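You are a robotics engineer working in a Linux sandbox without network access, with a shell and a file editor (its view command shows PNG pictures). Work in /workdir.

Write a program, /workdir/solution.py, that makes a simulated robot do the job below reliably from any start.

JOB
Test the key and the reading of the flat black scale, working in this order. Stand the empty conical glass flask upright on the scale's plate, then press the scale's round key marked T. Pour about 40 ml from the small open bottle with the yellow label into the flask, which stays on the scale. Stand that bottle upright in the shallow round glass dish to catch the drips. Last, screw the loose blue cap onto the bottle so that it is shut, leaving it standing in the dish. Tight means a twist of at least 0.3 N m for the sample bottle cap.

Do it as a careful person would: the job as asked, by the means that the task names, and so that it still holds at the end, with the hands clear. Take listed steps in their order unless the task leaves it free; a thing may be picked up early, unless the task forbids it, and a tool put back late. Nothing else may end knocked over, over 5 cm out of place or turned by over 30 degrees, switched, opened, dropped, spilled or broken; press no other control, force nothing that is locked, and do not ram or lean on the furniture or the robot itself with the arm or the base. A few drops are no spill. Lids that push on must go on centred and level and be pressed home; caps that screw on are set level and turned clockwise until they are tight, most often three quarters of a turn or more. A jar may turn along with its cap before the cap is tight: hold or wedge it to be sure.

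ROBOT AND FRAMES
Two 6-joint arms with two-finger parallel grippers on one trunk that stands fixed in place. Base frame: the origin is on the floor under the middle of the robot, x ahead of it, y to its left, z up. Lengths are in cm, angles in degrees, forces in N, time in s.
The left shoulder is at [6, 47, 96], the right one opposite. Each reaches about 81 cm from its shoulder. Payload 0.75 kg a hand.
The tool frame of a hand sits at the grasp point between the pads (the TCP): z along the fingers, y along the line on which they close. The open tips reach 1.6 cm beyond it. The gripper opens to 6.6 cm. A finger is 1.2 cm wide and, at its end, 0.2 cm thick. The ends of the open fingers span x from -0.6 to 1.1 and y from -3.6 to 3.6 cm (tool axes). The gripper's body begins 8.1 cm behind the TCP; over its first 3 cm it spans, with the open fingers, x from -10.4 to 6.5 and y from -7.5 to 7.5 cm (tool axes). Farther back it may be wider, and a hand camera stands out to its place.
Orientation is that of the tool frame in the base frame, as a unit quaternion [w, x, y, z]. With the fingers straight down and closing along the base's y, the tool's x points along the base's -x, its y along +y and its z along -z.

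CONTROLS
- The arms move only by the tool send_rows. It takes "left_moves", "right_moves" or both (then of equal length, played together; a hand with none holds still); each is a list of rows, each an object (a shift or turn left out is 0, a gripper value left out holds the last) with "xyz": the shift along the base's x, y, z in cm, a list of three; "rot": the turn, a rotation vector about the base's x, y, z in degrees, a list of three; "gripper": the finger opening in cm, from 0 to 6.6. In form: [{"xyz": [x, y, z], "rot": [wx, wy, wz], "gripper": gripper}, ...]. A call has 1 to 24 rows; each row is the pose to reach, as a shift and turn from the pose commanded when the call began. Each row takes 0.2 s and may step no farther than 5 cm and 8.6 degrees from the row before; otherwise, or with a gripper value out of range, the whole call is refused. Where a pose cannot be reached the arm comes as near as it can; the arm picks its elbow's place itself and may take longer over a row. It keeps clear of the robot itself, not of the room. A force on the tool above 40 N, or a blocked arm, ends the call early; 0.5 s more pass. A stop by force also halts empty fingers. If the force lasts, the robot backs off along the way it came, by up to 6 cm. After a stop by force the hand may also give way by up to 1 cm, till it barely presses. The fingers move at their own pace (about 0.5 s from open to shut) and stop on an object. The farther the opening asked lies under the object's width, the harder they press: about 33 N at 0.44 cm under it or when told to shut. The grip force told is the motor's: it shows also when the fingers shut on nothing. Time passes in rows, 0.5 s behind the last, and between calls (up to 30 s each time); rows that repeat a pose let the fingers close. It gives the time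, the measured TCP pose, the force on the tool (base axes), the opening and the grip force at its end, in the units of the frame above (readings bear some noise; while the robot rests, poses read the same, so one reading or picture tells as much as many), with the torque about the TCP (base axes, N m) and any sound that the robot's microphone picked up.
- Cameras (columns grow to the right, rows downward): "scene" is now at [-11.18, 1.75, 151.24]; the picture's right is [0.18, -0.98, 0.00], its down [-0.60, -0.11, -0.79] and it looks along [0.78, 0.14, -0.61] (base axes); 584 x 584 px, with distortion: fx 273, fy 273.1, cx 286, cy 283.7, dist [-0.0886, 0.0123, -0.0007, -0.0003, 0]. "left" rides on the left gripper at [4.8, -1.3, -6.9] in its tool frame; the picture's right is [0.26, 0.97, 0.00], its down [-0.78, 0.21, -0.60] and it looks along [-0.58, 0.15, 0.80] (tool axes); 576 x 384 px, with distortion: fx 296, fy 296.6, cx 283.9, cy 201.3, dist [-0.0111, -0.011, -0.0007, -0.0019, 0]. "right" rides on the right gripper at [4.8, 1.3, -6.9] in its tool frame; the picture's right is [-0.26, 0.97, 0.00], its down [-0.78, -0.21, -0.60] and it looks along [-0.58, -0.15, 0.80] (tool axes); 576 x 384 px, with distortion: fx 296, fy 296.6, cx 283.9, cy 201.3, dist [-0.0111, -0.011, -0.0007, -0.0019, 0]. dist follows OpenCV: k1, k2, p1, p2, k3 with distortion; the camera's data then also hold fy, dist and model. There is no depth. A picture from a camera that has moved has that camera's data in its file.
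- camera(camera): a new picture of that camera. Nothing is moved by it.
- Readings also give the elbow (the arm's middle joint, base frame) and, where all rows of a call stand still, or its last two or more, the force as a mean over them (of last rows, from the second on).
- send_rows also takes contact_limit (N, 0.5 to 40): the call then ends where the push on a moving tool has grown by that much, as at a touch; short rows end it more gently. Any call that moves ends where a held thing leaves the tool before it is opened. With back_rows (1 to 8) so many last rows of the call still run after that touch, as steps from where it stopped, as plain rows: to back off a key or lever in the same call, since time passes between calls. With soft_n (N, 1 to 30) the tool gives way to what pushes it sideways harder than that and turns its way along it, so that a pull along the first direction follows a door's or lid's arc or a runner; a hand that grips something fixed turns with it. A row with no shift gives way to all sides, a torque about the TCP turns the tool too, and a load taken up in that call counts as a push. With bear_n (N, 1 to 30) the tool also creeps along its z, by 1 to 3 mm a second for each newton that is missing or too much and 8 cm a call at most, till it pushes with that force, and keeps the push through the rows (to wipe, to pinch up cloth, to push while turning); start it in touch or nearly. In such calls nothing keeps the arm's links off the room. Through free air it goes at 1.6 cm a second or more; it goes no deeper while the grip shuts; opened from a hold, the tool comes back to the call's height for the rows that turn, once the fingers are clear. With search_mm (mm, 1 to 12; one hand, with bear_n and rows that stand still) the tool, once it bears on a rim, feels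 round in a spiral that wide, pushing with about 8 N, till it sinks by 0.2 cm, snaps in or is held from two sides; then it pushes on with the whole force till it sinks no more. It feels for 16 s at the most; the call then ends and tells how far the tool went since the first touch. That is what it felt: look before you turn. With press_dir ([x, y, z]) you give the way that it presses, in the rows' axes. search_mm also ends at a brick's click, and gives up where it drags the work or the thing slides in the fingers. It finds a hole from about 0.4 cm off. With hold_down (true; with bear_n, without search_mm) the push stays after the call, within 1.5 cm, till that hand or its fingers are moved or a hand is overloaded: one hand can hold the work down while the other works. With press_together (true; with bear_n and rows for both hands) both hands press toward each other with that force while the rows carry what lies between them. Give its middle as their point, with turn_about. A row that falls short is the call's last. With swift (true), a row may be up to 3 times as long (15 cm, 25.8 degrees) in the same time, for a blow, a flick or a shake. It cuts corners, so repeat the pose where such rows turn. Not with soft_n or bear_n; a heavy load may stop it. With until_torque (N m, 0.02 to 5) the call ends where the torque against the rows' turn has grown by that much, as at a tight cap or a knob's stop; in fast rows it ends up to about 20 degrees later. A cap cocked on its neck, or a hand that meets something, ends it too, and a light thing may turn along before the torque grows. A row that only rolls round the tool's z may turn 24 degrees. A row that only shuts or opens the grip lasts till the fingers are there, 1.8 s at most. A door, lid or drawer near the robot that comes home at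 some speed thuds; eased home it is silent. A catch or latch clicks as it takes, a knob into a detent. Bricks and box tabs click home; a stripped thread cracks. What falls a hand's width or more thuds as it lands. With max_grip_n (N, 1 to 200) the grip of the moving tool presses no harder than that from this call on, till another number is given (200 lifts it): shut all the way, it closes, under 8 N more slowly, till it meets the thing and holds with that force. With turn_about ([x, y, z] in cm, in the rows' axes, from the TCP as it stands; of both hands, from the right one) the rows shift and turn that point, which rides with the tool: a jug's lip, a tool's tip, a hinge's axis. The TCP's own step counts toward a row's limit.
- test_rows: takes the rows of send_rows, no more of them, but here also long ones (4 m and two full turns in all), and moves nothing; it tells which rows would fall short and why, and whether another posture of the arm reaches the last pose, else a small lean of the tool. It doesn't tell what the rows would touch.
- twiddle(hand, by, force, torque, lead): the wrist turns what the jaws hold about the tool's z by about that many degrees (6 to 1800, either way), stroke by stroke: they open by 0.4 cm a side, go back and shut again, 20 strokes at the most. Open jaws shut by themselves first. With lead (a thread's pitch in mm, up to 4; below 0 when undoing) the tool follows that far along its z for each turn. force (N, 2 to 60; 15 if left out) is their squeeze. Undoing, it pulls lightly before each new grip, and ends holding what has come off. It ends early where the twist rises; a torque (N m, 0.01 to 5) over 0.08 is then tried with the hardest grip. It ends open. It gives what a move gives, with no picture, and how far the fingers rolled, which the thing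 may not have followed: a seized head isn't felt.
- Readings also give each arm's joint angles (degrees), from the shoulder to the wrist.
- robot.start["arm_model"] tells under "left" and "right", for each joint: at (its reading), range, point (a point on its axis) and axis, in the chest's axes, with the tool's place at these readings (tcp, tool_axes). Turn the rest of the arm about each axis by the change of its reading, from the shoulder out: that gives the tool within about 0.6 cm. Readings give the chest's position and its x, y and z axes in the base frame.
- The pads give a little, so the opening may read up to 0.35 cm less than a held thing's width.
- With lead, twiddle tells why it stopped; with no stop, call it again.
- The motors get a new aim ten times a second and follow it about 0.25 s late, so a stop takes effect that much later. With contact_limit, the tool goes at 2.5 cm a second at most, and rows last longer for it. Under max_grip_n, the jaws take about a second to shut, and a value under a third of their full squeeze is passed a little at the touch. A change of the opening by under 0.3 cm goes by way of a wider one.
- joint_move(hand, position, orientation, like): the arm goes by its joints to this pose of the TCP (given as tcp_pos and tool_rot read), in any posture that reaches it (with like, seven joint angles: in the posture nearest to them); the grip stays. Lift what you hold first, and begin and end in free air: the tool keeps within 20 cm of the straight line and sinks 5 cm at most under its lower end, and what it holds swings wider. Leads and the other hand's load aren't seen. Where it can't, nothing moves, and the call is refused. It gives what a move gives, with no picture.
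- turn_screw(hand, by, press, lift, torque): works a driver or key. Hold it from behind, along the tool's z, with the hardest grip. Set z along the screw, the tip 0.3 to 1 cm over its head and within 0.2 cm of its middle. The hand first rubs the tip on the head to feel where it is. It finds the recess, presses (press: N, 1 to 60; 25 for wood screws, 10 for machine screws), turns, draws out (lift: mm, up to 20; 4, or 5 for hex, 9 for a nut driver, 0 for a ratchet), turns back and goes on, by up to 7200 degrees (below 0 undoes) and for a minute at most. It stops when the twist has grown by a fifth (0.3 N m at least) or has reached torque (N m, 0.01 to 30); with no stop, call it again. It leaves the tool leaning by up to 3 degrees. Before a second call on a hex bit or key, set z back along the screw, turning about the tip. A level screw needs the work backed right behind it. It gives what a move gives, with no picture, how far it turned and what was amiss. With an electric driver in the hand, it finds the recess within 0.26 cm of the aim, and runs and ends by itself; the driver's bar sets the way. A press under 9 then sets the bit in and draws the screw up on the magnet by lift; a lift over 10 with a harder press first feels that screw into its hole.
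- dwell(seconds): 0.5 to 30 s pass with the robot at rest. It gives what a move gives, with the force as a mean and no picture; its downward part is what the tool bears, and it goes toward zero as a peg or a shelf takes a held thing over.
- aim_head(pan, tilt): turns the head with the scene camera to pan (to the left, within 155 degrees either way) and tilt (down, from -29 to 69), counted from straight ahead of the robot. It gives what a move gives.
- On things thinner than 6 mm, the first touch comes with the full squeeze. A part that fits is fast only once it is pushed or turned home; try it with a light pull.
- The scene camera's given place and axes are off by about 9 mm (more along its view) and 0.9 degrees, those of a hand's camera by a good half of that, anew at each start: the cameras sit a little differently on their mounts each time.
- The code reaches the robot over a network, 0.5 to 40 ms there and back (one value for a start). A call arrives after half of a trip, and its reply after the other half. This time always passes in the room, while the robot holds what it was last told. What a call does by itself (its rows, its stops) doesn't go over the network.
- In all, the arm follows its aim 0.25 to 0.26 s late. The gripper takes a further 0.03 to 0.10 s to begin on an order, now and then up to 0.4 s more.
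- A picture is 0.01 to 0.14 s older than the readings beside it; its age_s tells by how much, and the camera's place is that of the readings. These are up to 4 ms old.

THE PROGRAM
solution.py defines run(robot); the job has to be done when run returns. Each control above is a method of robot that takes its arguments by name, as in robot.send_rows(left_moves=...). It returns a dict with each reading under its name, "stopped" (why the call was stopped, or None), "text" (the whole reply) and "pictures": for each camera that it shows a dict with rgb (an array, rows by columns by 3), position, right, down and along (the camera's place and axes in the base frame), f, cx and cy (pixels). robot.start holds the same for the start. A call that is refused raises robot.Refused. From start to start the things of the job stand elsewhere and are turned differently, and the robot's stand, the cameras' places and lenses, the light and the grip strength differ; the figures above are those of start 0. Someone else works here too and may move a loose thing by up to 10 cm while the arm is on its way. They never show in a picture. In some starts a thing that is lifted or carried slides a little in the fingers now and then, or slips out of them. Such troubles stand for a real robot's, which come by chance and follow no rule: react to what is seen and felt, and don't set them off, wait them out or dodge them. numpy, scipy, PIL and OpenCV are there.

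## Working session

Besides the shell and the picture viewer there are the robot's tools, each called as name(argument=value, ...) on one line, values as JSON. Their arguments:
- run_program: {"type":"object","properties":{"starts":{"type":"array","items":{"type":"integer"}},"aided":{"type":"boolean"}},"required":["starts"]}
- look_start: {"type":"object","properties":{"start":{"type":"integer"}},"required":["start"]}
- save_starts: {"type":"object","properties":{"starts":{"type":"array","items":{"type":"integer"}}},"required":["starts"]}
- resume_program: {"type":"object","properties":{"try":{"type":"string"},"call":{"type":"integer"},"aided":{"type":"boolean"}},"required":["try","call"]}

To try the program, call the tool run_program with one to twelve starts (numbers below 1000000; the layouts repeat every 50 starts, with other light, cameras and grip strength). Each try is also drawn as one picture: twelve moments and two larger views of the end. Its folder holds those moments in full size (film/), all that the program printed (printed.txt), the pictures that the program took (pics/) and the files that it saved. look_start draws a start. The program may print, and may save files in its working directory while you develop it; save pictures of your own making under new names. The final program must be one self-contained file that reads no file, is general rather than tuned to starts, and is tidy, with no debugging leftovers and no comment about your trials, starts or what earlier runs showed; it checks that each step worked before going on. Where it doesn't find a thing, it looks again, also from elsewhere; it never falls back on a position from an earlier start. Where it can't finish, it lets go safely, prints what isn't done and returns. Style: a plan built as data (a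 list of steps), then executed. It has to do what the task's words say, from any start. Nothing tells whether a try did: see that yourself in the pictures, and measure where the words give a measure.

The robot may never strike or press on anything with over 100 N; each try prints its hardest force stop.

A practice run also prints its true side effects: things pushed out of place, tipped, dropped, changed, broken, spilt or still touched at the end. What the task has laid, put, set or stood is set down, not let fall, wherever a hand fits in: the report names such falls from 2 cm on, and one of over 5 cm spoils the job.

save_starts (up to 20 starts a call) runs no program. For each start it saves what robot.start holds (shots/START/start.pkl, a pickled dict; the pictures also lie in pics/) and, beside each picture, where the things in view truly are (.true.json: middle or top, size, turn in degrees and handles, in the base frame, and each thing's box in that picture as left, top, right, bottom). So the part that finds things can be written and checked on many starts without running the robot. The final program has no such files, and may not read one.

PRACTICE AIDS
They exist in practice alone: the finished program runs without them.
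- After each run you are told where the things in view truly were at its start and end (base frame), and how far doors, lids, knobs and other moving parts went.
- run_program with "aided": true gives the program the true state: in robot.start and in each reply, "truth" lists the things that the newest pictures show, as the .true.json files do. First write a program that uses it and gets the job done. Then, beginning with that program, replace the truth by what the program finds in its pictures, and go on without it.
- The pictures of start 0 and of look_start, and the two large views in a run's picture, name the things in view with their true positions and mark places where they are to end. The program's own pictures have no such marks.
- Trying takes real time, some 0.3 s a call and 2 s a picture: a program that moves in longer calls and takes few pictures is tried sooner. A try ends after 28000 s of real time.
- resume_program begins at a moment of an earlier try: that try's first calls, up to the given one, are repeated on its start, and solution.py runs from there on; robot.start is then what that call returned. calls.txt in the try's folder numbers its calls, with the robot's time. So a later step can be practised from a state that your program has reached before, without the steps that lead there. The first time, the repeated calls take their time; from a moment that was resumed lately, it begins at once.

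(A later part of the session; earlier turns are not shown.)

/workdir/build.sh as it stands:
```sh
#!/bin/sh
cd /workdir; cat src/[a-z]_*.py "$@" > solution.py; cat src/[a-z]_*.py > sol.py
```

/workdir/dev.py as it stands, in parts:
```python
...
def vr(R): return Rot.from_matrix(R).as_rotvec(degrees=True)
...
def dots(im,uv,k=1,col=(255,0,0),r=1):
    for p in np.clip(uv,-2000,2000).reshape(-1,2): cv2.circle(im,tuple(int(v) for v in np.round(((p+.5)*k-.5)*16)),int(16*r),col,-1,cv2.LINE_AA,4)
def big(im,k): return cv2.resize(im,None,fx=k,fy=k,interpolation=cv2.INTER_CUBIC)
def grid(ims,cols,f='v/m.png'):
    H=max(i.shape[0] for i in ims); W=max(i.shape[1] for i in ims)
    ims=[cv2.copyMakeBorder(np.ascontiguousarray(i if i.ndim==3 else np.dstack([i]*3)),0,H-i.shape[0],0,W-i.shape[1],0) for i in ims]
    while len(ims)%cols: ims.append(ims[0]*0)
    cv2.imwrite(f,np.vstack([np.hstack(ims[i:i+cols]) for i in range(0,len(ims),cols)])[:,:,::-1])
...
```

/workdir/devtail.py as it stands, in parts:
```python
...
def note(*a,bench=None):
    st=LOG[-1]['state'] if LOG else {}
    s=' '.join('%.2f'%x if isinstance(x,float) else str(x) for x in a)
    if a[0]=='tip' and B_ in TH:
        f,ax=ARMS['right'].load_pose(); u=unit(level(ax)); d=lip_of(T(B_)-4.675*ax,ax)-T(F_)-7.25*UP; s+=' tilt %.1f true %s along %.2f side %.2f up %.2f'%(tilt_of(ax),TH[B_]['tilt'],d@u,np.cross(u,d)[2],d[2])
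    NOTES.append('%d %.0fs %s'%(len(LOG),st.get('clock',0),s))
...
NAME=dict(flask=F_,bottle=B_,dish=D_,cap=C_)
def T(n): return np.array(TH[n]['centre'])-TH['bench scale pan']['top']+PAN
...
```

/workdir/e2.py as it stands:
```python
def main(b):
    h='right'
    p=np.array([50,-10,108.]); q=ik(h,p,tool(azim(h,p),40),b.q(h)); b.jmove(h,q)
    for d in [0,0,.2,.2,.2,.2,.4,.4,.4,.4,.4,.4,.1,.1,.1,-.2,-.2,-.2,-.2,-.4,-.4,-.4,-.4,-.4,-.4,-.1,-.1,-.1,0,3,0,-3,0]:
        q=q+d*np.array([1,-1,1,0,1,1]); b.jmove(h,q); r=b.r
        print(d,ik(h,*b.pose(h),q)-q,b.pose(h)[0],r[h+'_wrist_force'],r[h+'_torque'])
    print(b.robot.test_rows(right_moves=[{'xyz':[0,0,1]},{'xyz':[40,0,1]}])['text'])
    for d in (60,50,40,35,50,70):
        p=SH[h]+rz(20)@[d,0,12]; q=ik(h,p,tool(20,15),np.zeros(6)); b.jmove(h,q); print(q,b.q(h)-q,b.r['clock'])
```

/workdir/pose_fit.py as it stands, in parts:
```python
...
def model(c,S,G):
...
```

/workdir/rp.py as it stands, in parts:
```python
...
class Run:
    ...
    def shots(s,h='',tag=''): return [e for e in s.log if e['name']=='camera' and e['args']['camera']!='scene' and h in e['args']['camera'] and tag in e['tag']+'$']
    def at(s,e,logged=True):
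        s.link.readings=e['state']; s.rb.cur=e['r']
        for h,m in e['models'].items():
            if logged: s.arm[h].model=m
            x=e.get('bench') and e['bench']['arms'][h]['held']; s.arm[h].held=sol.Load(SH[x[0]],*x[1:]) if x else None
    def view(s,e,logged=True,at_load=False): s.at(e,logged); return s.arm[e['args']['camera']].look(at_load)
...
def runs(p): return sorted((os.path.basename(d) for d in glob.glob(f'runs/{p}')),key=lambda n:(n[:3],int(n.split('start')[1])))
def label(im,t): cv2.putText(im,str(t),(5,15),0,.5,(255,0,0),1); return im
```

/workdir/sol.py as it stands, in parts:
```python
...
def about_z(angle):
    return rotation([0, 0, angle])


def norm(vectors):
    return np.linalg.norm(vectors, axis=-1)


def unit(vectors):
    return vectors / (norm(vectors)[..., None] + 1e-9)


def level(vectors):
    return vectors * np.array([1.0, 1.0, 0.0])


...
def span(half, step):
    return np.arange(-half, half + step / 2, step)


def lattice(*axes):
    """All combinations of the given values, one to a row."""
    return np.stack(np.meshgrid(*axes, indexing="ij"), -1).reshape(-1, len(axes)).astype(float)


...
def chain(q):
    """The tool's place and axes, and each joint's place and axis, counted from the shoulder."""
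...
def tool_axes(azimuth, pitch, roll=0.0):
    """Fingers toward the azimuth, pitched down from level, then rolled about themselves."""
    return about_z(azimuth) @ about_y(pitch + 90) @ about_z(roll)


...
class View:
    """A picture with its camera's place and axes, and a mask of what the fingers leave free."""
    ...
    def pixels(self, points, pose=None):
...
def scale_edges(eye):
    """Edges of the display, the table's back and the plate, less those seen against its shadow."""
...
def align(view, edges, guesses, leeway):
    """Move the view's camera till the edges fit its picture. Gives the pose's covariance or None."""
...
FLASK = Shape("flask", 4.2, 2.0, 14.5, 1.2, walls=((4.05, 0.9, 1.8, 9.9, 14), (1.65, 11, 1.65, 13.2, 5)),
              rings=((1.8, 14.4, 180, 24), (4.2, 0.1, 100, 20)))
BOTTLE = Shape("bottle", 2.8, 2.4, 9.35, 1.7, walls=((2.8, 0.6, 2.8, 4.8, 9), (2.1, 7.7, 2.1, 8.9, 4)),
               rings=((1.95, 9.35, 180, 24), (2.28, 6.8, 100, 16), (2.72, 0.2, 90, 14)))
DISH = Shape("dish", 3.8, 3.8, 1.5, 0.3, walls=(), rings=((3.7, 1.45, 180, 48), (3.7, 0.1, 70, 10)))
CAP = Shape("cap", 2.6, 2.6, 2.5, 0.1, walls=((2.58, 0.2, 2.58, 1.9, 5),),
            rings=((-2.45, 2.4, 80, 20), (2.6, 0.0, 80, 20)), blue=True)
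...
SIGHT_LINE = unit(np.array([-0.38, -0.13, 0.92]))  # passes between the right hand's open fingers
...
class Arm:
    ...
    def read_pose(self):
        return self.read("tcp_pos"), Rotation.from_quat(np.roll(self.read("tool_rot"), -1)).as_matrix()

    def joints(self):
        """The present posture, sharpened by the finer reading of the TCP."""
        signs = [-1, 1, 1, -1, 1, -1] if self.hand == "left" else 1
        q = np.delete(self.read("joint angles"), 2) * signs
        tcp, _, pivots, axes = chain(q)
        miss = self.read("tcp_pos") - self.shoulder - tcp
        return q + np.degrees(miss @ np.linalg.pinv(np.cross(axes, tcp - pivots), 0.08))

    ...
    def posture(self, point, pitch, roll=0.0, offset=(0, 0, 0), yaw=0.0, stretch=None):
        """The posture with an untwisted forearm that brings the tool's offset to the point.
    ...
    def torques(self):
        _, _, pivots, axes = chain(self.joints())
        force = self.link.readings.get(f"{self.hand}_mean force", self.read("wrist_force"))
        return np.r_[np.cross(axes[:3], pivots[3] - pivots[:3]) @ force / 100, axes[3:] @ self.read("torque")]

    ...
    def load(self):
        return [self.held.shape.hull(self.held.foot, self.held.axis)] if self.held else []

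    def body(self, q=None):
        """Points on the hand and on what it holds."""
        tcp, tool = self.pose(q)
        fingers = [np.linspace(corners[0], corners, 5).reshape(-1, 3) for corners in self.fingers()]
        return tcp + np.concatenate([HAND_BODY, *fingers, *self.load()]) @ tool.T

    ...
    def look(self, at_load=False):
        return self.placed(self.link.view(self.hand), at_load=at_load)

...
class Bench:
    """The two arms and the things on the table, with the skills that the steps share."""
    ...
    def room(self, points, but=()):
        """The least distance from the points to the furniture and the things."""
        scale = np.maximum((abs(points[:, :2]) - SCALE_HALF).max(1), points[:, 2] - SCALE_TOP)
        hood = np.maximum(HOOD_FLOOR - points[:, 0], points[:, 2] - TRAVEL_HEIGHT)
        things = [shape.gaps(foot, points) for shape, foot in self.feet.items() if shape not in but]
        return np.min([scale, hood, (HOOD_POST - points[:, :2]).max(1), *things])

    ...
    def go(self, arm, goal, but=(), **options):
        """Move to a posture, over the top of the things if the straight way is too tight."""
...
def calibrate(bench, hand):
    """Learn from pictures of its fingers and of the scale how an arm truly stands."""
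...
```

View /workdir/v/m.png

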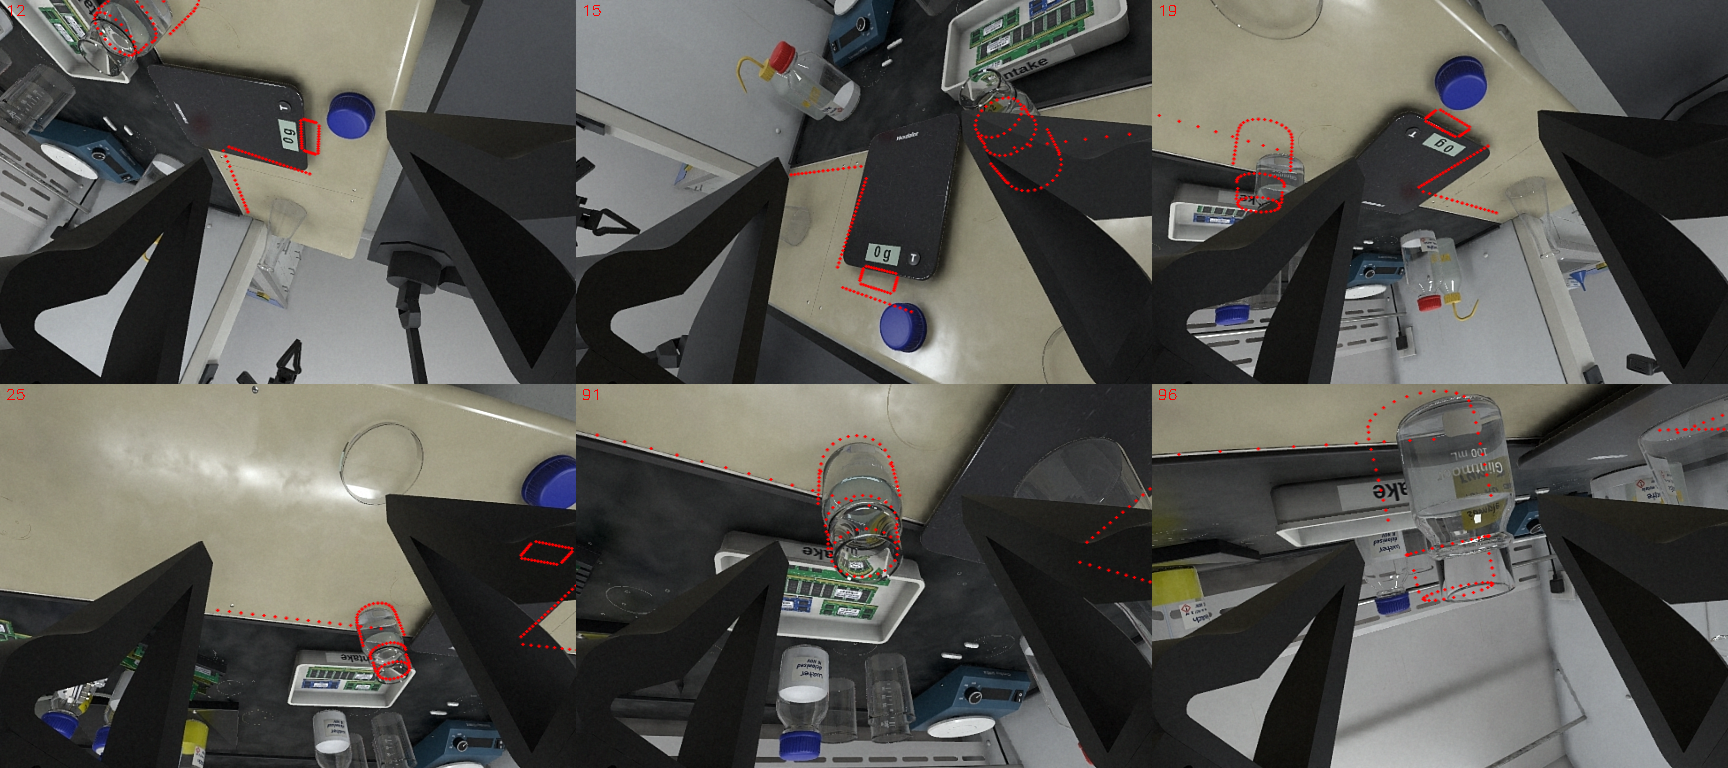

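```bash
cd /workdir; python3 - <<'E'
import pickle
s=pickle.load(open('runs/021_start21/start.pkl','rb'))
for k,v in s['arm_model']['right'].items(): print(k,v)
E
cat > e13.py <<'E'
def main(robot):
    bench=Bench(robot); calibrate(bench,'right'); a=bench.arms['right']
    for S in(FLASK,BOTTLE,DISH): bench.feet[S]=level(T(NAME[S.name]))
    bench.feet[CAP]=np.array([-16.5,-5,0]); c=np.array([-5,0,1.8])
    def vp(pitch,height,roll,yaw=0,sight=SIGHT_LINE):
        rise=tool_axes(0,pitch,roll)[2]; d=(c[2]-height-rise@a.mount[0])/(rise@sight)
        return a.posture(c,pitch,roll,a.mount[0]+d*sight,yaw,stretch=55)
    low=unit(np.array([-.12,-.05,1]))
    for o in [(75,21,0,30),(75,21,0,-30),(60,20,0,25),(60,20,0,-25),(50,17,0,0,low),(42,14,0,0,low),(36,12,0,0,low),(36,12,40,0,low),(36,12,0,0,low),(36,12,-40,0,low),(36,12,0,0,low),(30,17,-80,0,low),(15,16,-80,0,unit(np.array([-.3,.3,1]))),(30,22,-120),(25,25,-160),(5,22,-160),(50,30,-160),(45,20,-90),(45,20,90),(20,18,90),(5,22,160),(25,25,160),(50,30,160),(75,14,0),(60,32,0,0,low),(36,12,0,0,low)]:
        try:
            q=vp(*o)
            if bench.room(a.body(q))<2: note('skip',o); continue
            bench.go(a,q); a.look()
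        except Trouble as e: note('skip',o,e)
E
./build.sh devtail.py e13.py
```

```text
at [0.08, -19.18, 0.0, 90.74, -0.16, 108.91, -0.13]
range [[-175.0, 175.0], [-104.0, 70.0], [0.0, 0.0], [2.0, 178.0], [-175.0, 175.0], [-105.0, 126.0], [-175.0, 175.0]]
point [[6.0, -47.0, -4.8], [6.0, -47.0, 0.0], [6.0, -47.0, 0.0], [1.77, -47.01, 30.29], [20.74, -46.98, 36.62], [30.23, -46.97, 39.78], [30.14, -46.99, 29.31]]
axis [[0.0, 0.0, 1.0], [-0.0014, 1.0, 0.0], [0.0, 0.0, 0.0], [-0.0014, 1.0, 0.0], [0.9487, 0.0013, 0.3163], [-0.0006, 1.0, -0.0026], [-0.0082, -0.0026, -1.0]]
slides [False, False, False, False, False, False, False]
tcp [30.07, -47.02, 19.81]
tool_axes [[-1.0, -0.002, 0.0074], [-0.002, 1.0, -0.0026], [-0.0074, -0.0026, -1.0]]
```

run_program(starts=[21,1,26,12], aided=true)

```text
start 21: the program ran to its end; ended at 156 s after 80 calls; force stops 0; side effects: none; picture: runs/022_start21/film.png
truly, at the start (base frame, cm): conical flask middle [38.7, 22.3, 97.2], turned 77.0 degrees; bench scale pan top [45.8, -5.0, 91.8], turned -90.0 degrees; sample bottle middle [50.7, -20.2, 94.7], turned 154.0 degrees; glass dish middle [29.2, -28.5, 90.7], turned 159.0 degrees; hood light switch middle [45.9, 40.0, 130.0], turned to 14.0 degrees (shut -14.0, open 14.0); fan switch middle [45.9, 40.0, 137.0], turned to 14.0 degrees (shut -14.0, open 14.0); memory module middle [62.9, -47.8, 91.9], turned -116.0 degrees; memory module middle [63.8, -50.9, 93.3], turned -116.0 degrees; memory module middle [63.5, -49.0, 91.9], turned -116.0 degrees; memory module middle [64.9, -51.3, 92.0], turned -116.0 degrees; white vent plug middle [70.0, -50.0, 101.4], turned -90.0 degrees; slotted board rack middle [64.4, -49.7, 91.5], turned -116.0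 degrees; bluish PTFE tubing middle [71.9, -48.5, 105.7]; white vent plug middle [70.8, -55.2, 103.4], turned -90.0 degrees; memory module middle [66.9, -49.7, 91.9], turned -116.0 degrees; sample bottle cap middle [27.5, -10.0, 91.2], turned -90.0 degrees
truly, at the end (base frame, cm): conical flask middle [38.7, 22.3, 97.2], turned 77.0 degrees; bench scale pan top [45.8, -5.0, 91.8], turned -90.0 degrees; sample bottle middle [50.7, -20.2, 94.7], turned 154.0 degrees; glass dish middle [29.2, -28.5, 90.7], turned 159.0 degrees; sample bottle cap middle [27.5, -10.0, 91.2], turned -90.0 degrees; bench scale middle [44.0, -5.0, 90.9], turned -90.0 degrees; hood light switch middle [45.9, 40.0, 130.0], turned to 14.0 degrees (shut -14.0, open 14.0); fan switch middle [45.9, 40.0, 137.0], turned to 14.0 degrees (shut -14.0, open 14.0); memory module middle [61.2, -19.5, 90.5], turned -85.0 degrees; intake tray middle [64.5, -20.0, 91.6], turned -86.0 degrees; memory module middle [64.6, -20.2, 90.5], turned -87.0 degrees; laptop memory module middle [67.8, -15.5, 90.5], turned -86.0 degrees; laptop memory module middle [68.3, -23.5, 90.5], turned -84.0 degrees
truly, parts that move: hood light switch turns from -14 (shut) to 14 (open) degrees: 14 at the start, 14 to 14 on the way, 14 at the end; fan switch turns from -14 (shut) to 14 (open) degrees: 14 at the start, 14 to 14 on the way, 14 at the end; bench scale tare button slides from 0 (shut) to 2 (open) mm: -0 at the start, -0 to -0 on the way, -0 at the end

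start 1: the program ran to its end; ended at 157 s after 80 calls; force stops 0; side effects: none; picture: runs/022_start1/film.png
truly, at the start (base frame, cm): conical flask middle [38.6, 15.3, 97.2], turned 138.0 degrees; bench scale pan top [50.8, -10.0, 91.8], turned -90.0 degrees; bench scale tare button middle [40.4, -15.5, 91.9], slid to -0.0 (shut 0.0, open 0.2); sample bottle middle [51.8, -33.6, 94.7], turned -120.0 degrees; glass dish middle [35.6, -26.6, 90.7], turned -119.0 degrees; hood light switch middle [50.9, 35.0, 130.0], turned to 14.0 degrees (shut -14.0, open 14.0); fan switch middle [50.9, 35.0, 137.0], turned to 14.0 degrees (shut -14.0, open 14.0); sample bottle cap middle [32.5, -15.0, 91.2], turned -90.0 degrees
truly, at the end (base frame, cm): conical flask middle [38.6, 15.3, 97.2], turned 138.0 degrees; bench scale pan top [50.8, -10.0, 91.8], turned -90.0 degrees; bench scale tare button middle [40.4, -15.5, 91.9], slid to -0.0 (shut 0.0, open 0.2); sample bottle middle [51.8, -33.6, 94.7], turned -120.0 degrees; glass dish middle [35.6, -26.6, 90.7], turned -119.0 degrees; sample bottle cap middle [32.5, -15.0, 91.2], turned -90.0 degrees; bench scale middle [49.0, -10.0, 90.9], turned -90.0 degrees; hood light switch middle [50.9, 35.0, 130.0], turned to 14.0 degrees (shut -14.0, open 14.0); fan switch middle [50.9, 35.0, 137.0], turned to 14.0 degrees (shut -14.0, open 14.0); memory module middle [66.2, -24.5, 90.5], turned -85.0 degrees; intake tray middle [69.5, -25.0, 91.6], turned -86.0 degrees; memory module middle [69.6, -25.2, 90.5], turned -87.0 degrees; laptop memory module middle [72.8, -20.5, 90.5], turned -86.0 degrees; laptop memory module middle [73.3, -28.5, 90.5], turned -84.0 degrees
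truly, parts that move: bench scale tare button slides from 0 (shut) to 2 (open) mm: -0 at the start, -0 to -0 on the way, -0 at the end; hood light switch turns from -14 (shut) to 14 (open) degrees: 14 at the start, 14 to 14 on the way, 14 at the end; fan switch turns from -14 (shut) to 14 (open) degrees: 14 at the start, 14 to 14 on the way, 14 at the end

start 26: the program ran to its end; ended at 161 s after 81 calls; force stops 0; side effects: none; picture: runs/022_start26/film.png
truly, at the start (base frame, cm): conical flask middle [45.4, 34.2, 97.2], turned 61.0 degrees; bench scale pan top [45.8, 10.0, 91.8], turned -90.0 degrees; bench scale tare button middle [35.4, 4.5, 91.9], slid to -0.0 (shut 0.0, open 0.2); sample bottle middle [47.7, -14.2, 94.7], turned 43.0 degrees; glass dish middle [35.6, -5.1, 90.7], turned -169.0 degrees; hood light switch middle [45.9, 55.0, 130.0], turned to 14.0 degrees (shut -14.0, open 14.0); fan switch middle [45.9, 55.0, 137.0], turned to 14.0 degrees (shut -14.0, open 14.0); waste bottle cap middle [66.5, 31.5, 106.4], turned -90.0 degrees; memory module middle [63.8, -35.9, 93.3], turned -116.0 degrees; flow cell middle [66.8, -47.8, 94.3], turned -112.0 degrees; laptop memory module middle [58.6, -65.7, 90.5], turned 72.0 degrees; thin PTFE tubing middle [68.2, -52.7, 97.2]; memory module middle [60.1, -64.0, 90.2], turned -99.0 degrees; memory module middle [62.9, -32.8, 91.9], turned -116.0 degrees; white vent plug middle [70.8, -40.2, 103.4], turned -90.0 degrees; wash bottle middle [67.6, 42.5, 100.5], turned -30.0 degrees
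truly, at the end (base frame, cm): conical flask middle [45.4, 34.2, 97.2], turned 61.0 degrees; bench scale pan top [45.8, 10.0, 91.8], turned -90.0 degrees; bench scale tare button middle [35.4, 4.5, 91.9], slid to -0.0 (shut 0.0, open 0.2); sample bottle middle [47.7, -14.2, 94.7], turned 43.0 degrees; glass dish middle [35.6, -5.1, 90.7], turned -169.0 degrees; sample bottle cap middle [27.5, 5.0, 91.2], turned -90.0 degrees; bench scale middle [44.0, 10.0, 90.9], turned -90.0 degrees; hood light switch middle [45.9, 55.0, 130.0], turned to 14.0 degrees (shut -14.0, open 14.0); fan switch middle [45.9, 55.0, 137.0], turned to 14.0 degrees (shut -14.0, open 14.0); intake tray middle [64.5, -5.0, 91.6], turned -86.0 degrees; memory module middle [64.6, -5.2, 90.5], turned -87.0 degrees; laptop memory module middle [67.8, -0.5, 90.5], turned -86.0 degrees; waste bottle cap middle [66.5, 31.5, 106.4], turned -90.0 degrees; wash bottle middle [67.6, 42.5, 100.5], turned -30.0 degrees; waste bottle middle [66.5, 31.5, 98.6], turned -90.0 degrees; short stir bar middle [72.0, 21.0, 90.4], turned -90.0 degrees
truly, parts that move: bench scale tare button slides from 0 (shut) to 2 (open) mm: -0 at the start, -0 to -0 on the way, -0 at the end; hood light switch turns from -14 (shut) to 14 (open) degrees: 14 at the start, 14 to 14 on the way, 14 at the end; fan switch turns from -14 (shut) to 14 (open) degrees: 14 at the start, 14 to 14 on the way, 14 at the end

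start 12: the program ran to its end; ended at 157 s after 80 calls; force stops 0; side effects: none; picture: runs/022_start12/film.png
truly, at the start (base frame, cm): conical flask middle [52.8, 19.2, 97.2], turned 51.0 degrees; bench scale pan top [60.8, 0.0, 91.8], turned -90.0 degrees; bench scale tare button middle [50.4, -5.5, 91.9], slid to -0.0 (shut 0.0, open 0.2); sample bottle middle [62.7, -29.6, 94.7], turned 51.0 degrees; glass dish middle [46.8, -27.6, 90.7], turned -65.0 degrees; hood light switch middle [60.9, 45.0, 130.0], turned to 14.0 degrees (shut -14.0, open 14.0); fan switch middle [60.9, 45.0, 137.0], turned to 14.0 degrees (shut -14.0, open 14.0)
truly, at the end (base frame, cm): conical flask middle [52.8, 19.2, 97.2], turned 51.0 degrees; bench scale pan top [60.8, 0.0, 91.8], turned -90.0 degrees; bench scale tare button middle [50.4, -5.5, 91.9], slid to -0.0 (shut 0.0, open 0.2); sample bottle middle [62.7, -29.6, 94.7], turned 51.0 degrees; glass dish middle [46.8, -27.6, 90.7], turned -65.0 degrees; sample bottle cap middle [42.5, -5.0, 91.2], turned -90.0 degrees; bench scale middle [59.0, 0.0, 90.9], turned -90.0 degrees; hood light switch middle [60.9, 45.0, 130.0], turned to 14.0 degrees (shut -14.0, open 14.0); intake tray middle [79.5, -15.0, 91.6], turned -86.0 degrees; memory module middle [79.6, -15.2, 90.5], turned -87.0 degrees; fan switch middle [60.9, 45.0, 137.0], turned to 14.0 degrees (shut -14.0, open 14.0); laptop memory module middle [82.8, -10.5, 90.5], turned -86.0 degrees; laptop memory module middle [83.3, -18.5, 90.5], turned -84.0 degrees
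truly, parts that move: bench scale tare button slides from 0 (shut) to 2 (open) mm: -0 at the start, -0 to -0 on the way, -0 at the end; hood light switch turns from -14 (shut) to 14 (open) degrees: 14 at the start, 14 to 14 on the way, 14 at the end; fan switch turns from -14 (shut) to 14 (open) degrees: 14 at the start, 14 to 14 on the way, 14 at the end
```

```bash
cd /workdir; cat > t18.py <<'E'
from rp import *
D={}; ims=[]
for n in runs('022_*'):
    r=Run(n); a=r.arm['right']; r.at(r.log[-1]); V=[]
    for e in r.shots('right'):
        v=r.view(e,False); E=sol.scale_edges(v.place); s=sol.span(3,.5); p0,R0=v.place,v.axes
        c=sol.align(v,E,sol.lattice(s,s,[0],[0],[0],sol.span(4,2)),np.repeat([1.,2],3)); v.q=a.joints(); v.E=E; v.cov=c; v.tau=a.torques()
        if n.endswith('21'):
            A=sol.about_z(v.q[0]); X=sol.DISPLAY
            print(e['i'],v.q.round(0),v.info[:2],c is not None,'disp',(p0+R0@((X-v.place)@v.axes)-X)@A,'rot',vr(v.axes@R0.T)@A,'pos',(v.place-p0)@A)
            im=v.rgb.astype(np.uint8); dots(im,v.pixels(E[0])); ims.append(label(big(im,.5),e['i']))
        if c is not None: v.rgb=v.grey=v.free=None; V.append(v)
    a.link=None; D[n]=a,V,r.O
pickle.dump(D,open('v/wide.pkl','wb')); grid(ims[6:30],6)
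E
python3 t18.py
```

```text
3 [55. 12. 65.  0. 98.  0.] (np.int64(83), np.int64(83)) True disp [ 0.08  0.04 -0.07] rot [ 0.27  0.23 -0.03] pos [ 0.04 -0.17  0.12]
6 [60. 12. 65. -1. 87. 80.] (np.int64(85), np.int64(85)) True disp [-0.07  0.17 -0.  ] rot [0.06 0.03 0.01] pos [ 0.09 -0.19  0.01]
10 [ 46.   2.  79.   0.  84. -80.] (np.int64(73), np.int64(73)) True disp [0.12 0.12 0.05] rot [0.09 0.1  0.09] pos [-0.05 -0.18 -0.05]
12 [ 44. -38. 118.  -0.  65. -60.] (np.int64(80), np.int64(80)) True disp [ 0.31  0.01 -0.19] rot [-0.06  0.22 -0.09] pos [-0.24  0.07  0.32]
15 [  37.  -38.  134.    1.    9. -151.] (np.int64(94), np.int64(96)) True disp [ 0.02 -0.31 -0.14] rot [-0.67 -0.25  0.25] pos [-0.05  0.56  0.3 ]
19 [ 57. -35. 118.   0.  66.  -0.] (np.int64(86), np.int64(86)) True disp [ 0.04 -0.16 -0.12] rot [-0.01 -0.01 -0.08] pos [-0.04  0.21  0.11]
21 [ 46.   2.  80.   4.  83. -33.] (np.int64(99), np.int64(99)) True disp [0.13 0.09 0.  ] rot [0.07 0.1  0.16] pos [-0.05 -0.16  0.02]
23 [ 67.   7.  74. -12.  84.  32.] (np.int64(97), np.int64(97)) True disp [-0.02  0.15  0.  ] rot [0.07 0.17 0.04] pos [ 0.09 -0.19  0.04]
25 [ 38. -23. 110.  14.  65. -38.] (np.int64(83), np.int64(83)) True disp [0.2  0.01 0.02] rot [ 0.05  0.1  -0.06] pos [-0.18 -0.    0.  ]
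27 [ 76. -19. 108. -22.  64.  37.] (np.int64(86), np.int64(88)) True disp [ 0.02  0.02 -0.08] rot [ 0.05  0.19 -0.23] pos [0.12 0.04 0.17]
29 [ 54. -11. 109.  -4.  39.  -0.] (np.int64(59), np.int64(61)) True disp [-0.01  0.1   0.13] rot [-0.66  0.2  -0.16] pos [ 0.07  0.15 -0.05]
31 [ 54. -13. 121.  -4.  21.  -0.] (np.int64(56), np.int64(56)) True disp [-0.25 -0.13  0.26] rot [-0.45 -0.08 -0.05] pos [ 0.23  0.25 -0.27]
33 [ 54. -12. 127.  -6.   8.   0.] (np.int64(57), np.int64(58)) True disp [-0.24 -0.28  0.14] rot [-0.65 -0.09 -0.19] pos [ 0.21  0.46 -0.15]
35 [ 53. -14. 130.  -4.   7.  40.] (np.int64(46), np.int64(47)) True disp [-0.22 -0.6   0.03] rot [-0.1  -0.44  0.62] pos [ 0.12  0.44 -0.17]
37 [ 54. -11. 128.  -2.   8.  -3.] (np.int64(62), np.int64(63)) True disp [-0.2  -0.49 -0.  ] rot [-0.26 -0.22  0.04] pos [ 0.16  0.53 -0.06]
39 [ 55. -13. 129.  -4.   7. -40.] (np.int64(69), np.int64(69)) True disp [-0.22 -0.66 -0.11] rot [-0.34 -0.2   0.2 ] pos [0.19 0.67 0.06]
41 [ 54. -11. 128.  -3.   8.  -2.] (np.int64(63), np.int64(63)) True disp [-0.09 -0.6  -0.09] rot [-0.36 -0.14  0.11] pos [0.06 0.63 0.05]
44 [ 54. -37. 140.  -4.  14. -81.] (np.int64(80), np.int64(80)) True disp [-0.08 -0.31 -0.44] rot [-0.42 -0.38 -0.05] pos [-0.04  0.46  0.32]
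46 [ 48. -32. 149.  -3. -15. -81.] (np.int64(28), np.int64(28)) False disp [-1.63  3.89  1.24] rot [-3.01  0.46 -6.43] pos [ 0.03 -0.63 -0.26]
48 [  39.  -39.  131.   -5.   25. -120.] (np.int64(96), np.int64(96)) True disp [ 0.07  0.15 -0.05] rot [-0.39  0.04 -0.13] pos [-0.1   0.08  0.2 ]
50 [  45.  -38.  128.   -3.   22. -161.] (np.int64(90), np.int64(97)) True disp [-0.09  0.01 -0.1 ] rot [-0.41 -0.21 -0.04] pos [-0.03  0.22  0.12]
52 [  40.  -35.  145.   -4.  -18. -161.] (np.int64(87), np.int64(87)) True disp [-1.36  3.84  0.71] rot [-2.26  0.69 -5.86] pos [-0.43 -0.79  0.33]
55 [  46.  -13.   87.   -4.   64. -161.] (np.int64(94), np.int64(95)) True disp [0.09 0.34 0.08] rot [-0.5   0.23 -0.18] pos [0.02 0.02 0.07]
58 [ 43. -39. 127.  -4.  44. -90.] (np.int64(75), np.int64(75)) True disp [ 0.19  0.09 -0.1 ] rot [-0.36  0.19 -0.12] pos [-0.15  0.12  0.3 ]
62 [ 62. -21. 115.  -4.  38.  89.] (np.int64(108), np.int64(108)) True disp [-0.2   0.07  0.02] rot [-0.43 -0.13  0.05] pos [ 0.13  0.1  -0.13]
64 [ 68. -36. 144.   1.  -1.  85.] (np.int64(70), np.int64(71)) True disp [-0.07 -0.47 -0.08] rot [-1.47  0.24 -0.72] pos [ 0.35  1.26 -0.22]
67 [ 54. -34. 145.  -4. -19. 160.] (np.int64(77), np.int64(77)) True disp [0.16 0.76 0.22] rot [-0.87  0.66 -1.54] pos [0.07 0.24 0.07]
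69 [ 54. -39. 128.  -5.  23. 161.] (np.int64(60), np.int64(61)) True disp [-0.88  5.81  0.15] rot [-2.06 -0.05 -8.08] pos [ 0.01 -1.59  0.04]
71 [ 53.  -8.  82.  -4.  63. 159.] (np.int64(97), np.int64(103)) True disp [0.   0.29 0.19] rot [0.24 0.09 0.11] pos [ 0.06 -0.46 -0.19]
75 [56. 11. 83. -4. 70. -0.] (np.int64(104), np.int64(104)) True disp [0.02 0.09 0.05] rot [0.12 0.09 0.19] pos [ 0.01 -0.17 -0.03]
77 [ 55. -15.  80.  -4.  82.  -0.] (np.int64(69), np.int64(70)) True disp [0.02 0.17 0.1 ] rot [-0.16  0.11 -0.17] pos [ 0.04  0.   -0.06]
80 [ 54. -12. 127.  -4.   8.  -1.] (np.int64(56), np.int64(56)) True disp [-0.4  -0.32  0.2 ] rot [-0.54 -0.21 -0.15] pos [ 0.36  0.46 -0.25]
```

View /workdir/v/m.png

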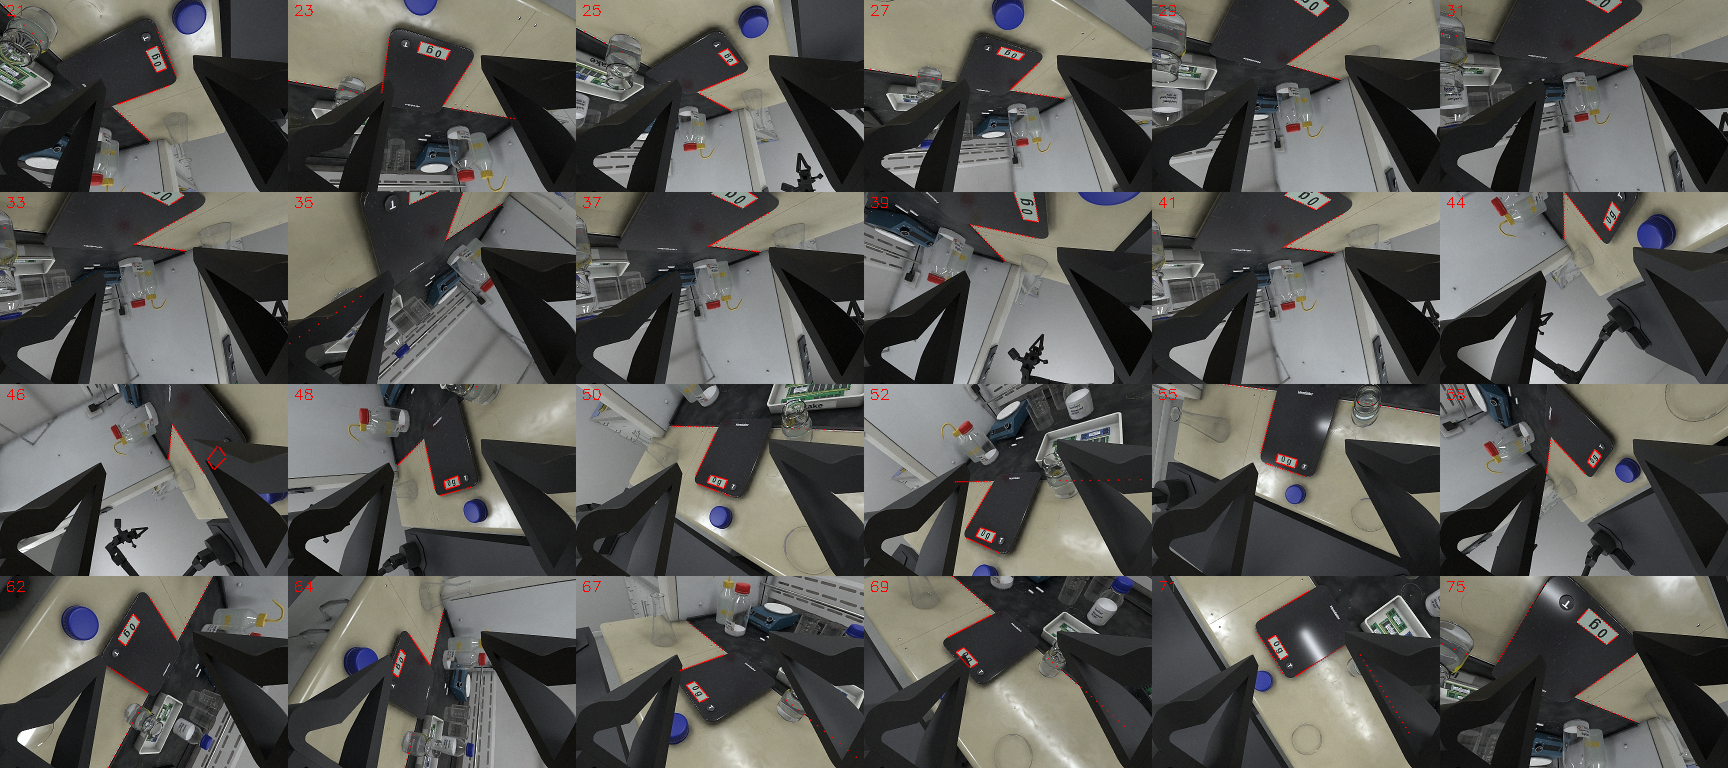

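```bash
cd /workdir; cat > t19.py <<'E'
from rp import *
r=Run('022_start21'); a=r.arm['right']
for e in r.shots('right')[15:]:
    r.at(e); v=sol.View(e['r']['pictures']['right']); p,R=a.read_pose(); q=a.joints()
    print(e['i'],q,e['state']['right_joint angles'],'chain-read',vr(sol.chain(q)[1]@R.T),sol.chain(q)[0]+a.shoulder-p,'pic-read',v.place-p-R@a.mount[0],vr(v.axes@(R@a.mount[1]).T),e['r']['pictures']['right']['age_s'])
E
python3 t19.py; sed -n 44,54p runs/022_start21/calls.txt; cat runs/022_start21/notes.txt
```

```text
39 [ 55.42 -13.46 129.32  -4.2    7.21 -40.1 ] [55.4, -13.4, 0.0, 129.3, -4.2, 7.2, -40.1] chain-read [-0.07 -0.07  0.03] [-0. -0. -0.] pic-read [ 0.   -0.05 -0.04] [-0.13  0.12  0.16] 0.029
41 [ 53.82 -11.35 127.5   -2.8    8.    -2.  ] [53.8, -11.3, 0.0, 127.5, -2.8, 8.0, -2.0] chain-read [ 0.01 -0.08  0.  ] [-0. -0. -0.] pic-read [-0.05 -0.04 -0.06] [0.03 0.08 0.1 ] 0.04
44 [ 54.06 -37.   140.49  -3.91  14.   -80.8 ] [54.1, -37.0, 0.0, 140.5, -3.9, 14.0, -80.8] chain-read [ 0.03 -0.01 -0.13] [-0. -0.  0.] pic-read [-0.01 -0.06 -0.04] [-0.09  0.2  -0.04] 0.024
46 [ 47.96 -31.52 149.05  -3.29 -14.72 -80.8 ] [48.0, -31.5, 0.0, 149.1, -3.3, -14.7, -80.8] chain-read [-0.02 -0.02 -0.05] [-0. -0.  0.] pic-read [ 0.01 -0.03 -0.05] [-0.09  0.19  0.06] 0.026
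48 [  39.28  -38.61  131.4    -4.5    24.7  -120.  ] [39.3, -38.6, 0.0, 131.4, -4.5, 24.7, -120.0] chain-read [-0.03 -0.04 -0.02] [-0. -0. -0.] pic-read [ 0.03 -0.06 -0.02] [-0.14  0.19 -0.04] 0.029
50 [  44.54  -37.75  128.47   -3.19   22.19 -160.9 ] [44.5, -37.7, 0.0, 128.5, -3.2, 22.2, -160.9] chain-read [ 0.05 -0.09  0.11] [-0. -0. -0.] pic-read [ 0.04 -0.06 -0.  ] [-0.12  0.05  0.02] 0.043
52 [  39.56  -34.66  145.17   -3.99  -17.7  -160.6 ] [39.6, -34.7, 0.0, 145.2, -4.0, -17.7, -160.6] chain-read [ 0.03 -0.01 -0.07] [ 0. -0. -0.] pic-read [ 0.   -0.06 -0.  ] [-0.08  0.15 -0.11] 0.043
55 [  46.13  -13.15   87.2    -3.79   64.12 -160.7 ] [46.1, -13.1, 0.0, 87.2, -3.8, 64.1, -160.7] chain-read [-0.04 -0.13 -0.1 ] [-0. -0. -0.] pic-read [ 0.01 -0.03  0.02] [-0.22 -0.01 -0.17] 0.038
58 [ 42.77 -38.62 127.13  -4.31  43.73 -90.2 ] [42.8, -38.6, 0.0, 127.1, -4.3, 43.7, -90.2] chain-read [ 0.03 -0.11  0.02] [-0.  0. -0.] pic-read [ 0.   -0.04 -0.05] [-0.07  0.14  0.06] 0.019
62 [ 61.98 -20.76 115.19  -3.81  38.32  89.2 ] [62.0, -20.7, 0.0, 115.2, -3.8, 38.3, 89.2] chain-read [-0.02  0.01 -0.04] [-0. -0. -0.] pic-read [-0.   -0.01 -0.  ] [-0.03 -0.02 -0.07] 0.045
64 [ 67.69 -35.74 143.9    0.5   -1.2   85.2 ] [67.7, -35.7, 0.0, 143.9, 0.5, -1.2, 85.2] chain-read [ 0.03 -0.02  0.01] [-0. -0. -0.] pic-read [-0.02 -0.01 -0.02] [ 0.05  0.01 -0.01] 0.025
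67 [ 53.82 -34.13 145.39  -4.4  -18.51 159.9 ] [53.8, -34.1, 0.0, 145.4, -4.4, -18.5, 159.9] chain-read [-0.05 -0.15  0.04] [-0. -0. -0.] pic-read [ 0.   -0.01  0.01] [-0.12 -0.02 -0.07] 0.02
69 [ 53.87 -38.61 128.42  -5.11  22.71 160.8 ] [53.9, -38.6, 0.0, 128.4, -5.1, 22.7, 160.8] chain-read [ 0.08 -0.06 -0.06] [-0. -0. -0.] pic-read [ 0.03 -0.02  0.01] [-0.02  0.06 -0.16] 0.031
71 [ 53.28  -7.75  82.04  -3.51  63.33 159.  ] [53.3, -7.8, 0.0, 82.1, -3.5, 63.4, 159.0] chain-read [ 0.05 -0.06  0.06] [ 0. -0. -0.] pic-read [ 0.01 -0.03  0.02] [-0.08  0.02 -0.04] 0.02
75 [55.72 10.58 83.33 -3.89 69.63 -0.5 ] [55.7, 10.6, 0.0, 83.3, -3.9, 69.6, -0.5] chain-read [-0.01 -0.02  0.02] [ 0. -0.  0.] pic-read [-0.01 -0.01 -0.02] [0.01 0.16 0.04] 0.024
77 [ 55.04 -14.6   79.66  -4.13  81.87  -0.5 ] [55.1, -14.6, 0.0, 79.7, -4.1, 81.9, -0.5] chain-read [-0.02 -0.03 -0.05] [-0. -0.  0.] pic-read [-0.03 -0.02 -0.06] [0.02 0.16 0.04] 0.034
80 [ 53.63 -11.57 127.43  -3.6    7.62  -1.3 ] [53.6, -11.5, 0.0, 127.4, -3.6, 7.6, -1.3] chain-read [-0.12 -0.02 -0.01] [ 0. -0. -0.] pic-read [-0.02 -0.03 -0.03] [-0.09  0.1   0.08] 0.029
44 82.4 s camera
45 84.9 s send_rows
46 84.9 s camera
47 88.1 s send_rows
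48 88.1 s camera
49 91.5 s send_rows
50 91.5 s camera
51 94.6 s send_rows
52 94.6 s camera
53 97.7 s send_rows
54 100.8 s send_rows
```

```bash
cd /workdir; cat > t19.py <<'E'
from rp import *
ims=[]
for n in runs('022_*'):
    r=Run(n); a=r.arm['right']; r.at(r.log[-1]); print(n,a.model[3:9])
    for e in r.shots('right'):
        v=r.view(e,False); E=sol.scale_edges(v.place); s=sol.span(3,.5); p0,R0=v.place,v.axes; im=v.rgb.astype(np.uint8); dots(im,v.pixels(E[0]))
        c=sol.align(v,E,sol.lattice(s,s,[0],[0],[0],sol.span(4,2)),np.repeat([1.,2],3)); q=a.joints()
        A=sol.about_z(q[0]); X=sol.DISPLAY
        if sol.norm(vr(v.axes@R0.T))>1.1:
            print(e['i'],q.round(0),'%d/%d'%v.info[:2],c is not None,'disp',(p0+R0@((X-v.place)@v.axes)-X)@A,'rot',vr(v.axes@R0.T)@A,'pos',(v.place-p0)@A,a.torques())
            dots(im,v.pixels(E[0]),col=(0,255,255)); ims.append(label(big(im,.7),n+' %d'%e['i']))
            if n.endswith('21') and e['i']==52: print(r.log[e['i']-2]['r']['text'],len(r.log[e['i']-2]['args']['right_moves']))
grid(ims[:12],4)
E
python3 t19.py
```

```text
022_start1 [ 1.14  0.18 -0.1  -3.41 -1.43 -0.43]
46 [ 37. -32. 148.   4. -10. -80.] 69/69 True disp [ 0.2  -1.27 -0.06] rot [ 0.68 -0.02  2.  ] pos [ 0.18  0.36 -0.08] [-0.13 -1.41 -2.31 -0.07  0.41 -0.06]
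52 [  28.  -35.  145.    2.  -14. -158.] 80/80 True disp [ 0.44 -1.14  0.01] rot [ 0.44 -0.01  1.78] pos [ 0.09  0.39 -0.15] [-0.12 -1.42 -2.15 -0.03  0.33 -0.03]
69 [ 42. -39. 128.   3.  27. 161.] 78/78 True disp [ 0.07 -1.47  0.13] rot [ 0.33 -0.02  2.21] pos [-0.02  0.51 -0.15] [-0.23  2.34  2.95  0.06 -0.31  0.04]
022_start12 [-0.74 -0.07  0.04  2.63  0.03 -0.69]
022_start21 [-0.17 -0.11 -0.59  3.94  3.18  0.46]
46 [ 48. -32. 149.  -3. -15. -81.] 28/28 False disp [-1.63  3.89  1.24] rot [-3.01  0.46 -6.43] pos [ 0.03 -0.63 -0.26] [ 0.17 -1.31 -2.12  0.02  0.46  0.01]
52 [  40.  -35.  145.   -4.  -18. -161.] 87/87 True disp [-1.36  3.84  0.71] rot [-2.26  0.69 -5.86] pos [-0.43 -0.79  0.33] [ 0.23 -0.93 -1.76  0.03  0.03  0.03]
clock: 94.6
left_tcp_pos: [29.99, 47.02, 115.81]
left_tool_rot: [-0.004, -0.001, 1.0, 0.001]
left_wrist_force: [-0.1, -0.6, 0.1]
left_mean force: [-0.18, -0.01, -0.07]
left_torque: [-0.01, 0.01, 0.01]
left_opening: 6.6
left_gripper_force: 0.1
left_joint angles: [0.0, -19.2, 0.0, 90.8, -0.1, 109.0, 0.0]
left_elbow: [1.68, 47.0, 126.29]
right_tcp_pos: [33.39, -23.82, 112.54]
right_tool_rot: [-0.326, 0.707, 0.158, 0.607]
right_wrist_force: [-0.6, 1.8, 5.1]
right_mean force: [-0.67, 1.29, 6.15]
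right_torque: [0.0, 0.04, -0.03]
right_opening: 6.6
right_gripper_force: 0.1
right_joint angles: [39.6, -34.7, 0.0, 145.2, -4.0, -17.7, -160.6]
right_elbow: [-3.39, -54.8, 124.12]
right joints allow a turn about the tool's z of: [330.0, -10.0]
chest position: [-0.01, -0.0, 95.98]
chest axes: [[1.0, 0.0, 0.0], [0.0, 1.0, 0.0], [0.0, 0.0, 1.0]]
head pan, tilt: [-4.6, 56.1] 13
64 [ 68. -36. 144.   1.  -1.  85.] 70/71 True disp [-0.07 -0.47 -0.08] rot [-1.47  0.24 -0.72] pos [ 0.35  1.26 -0.22] [ 0.03  1.15 -2.25  0.01  0.46  0.01]
67 [ 54. -34. 145.  -4. -19. 160.] 77/77 True disp [0.16 0.76 0.22] rot [-0.87  0.66 -1.54] pos [0.07 0.24 0.07] [ 0.26 -1.35 -2.08  0.05  0.49  0.05]
69 [ 54. -39. 128.  -5.  23. 161.] 60/61 True disp [-0.88  5.81  0.15] rot [-2.06 -0.05 -8.08] pos [ 0.01 -1.59  0.04] [ 0.19  2.1   2.72 -0.04 -0.44 -0.03]
022_start26 [ 1.44  0.18 -0.11 -4.3   0.51 -0.75]
```

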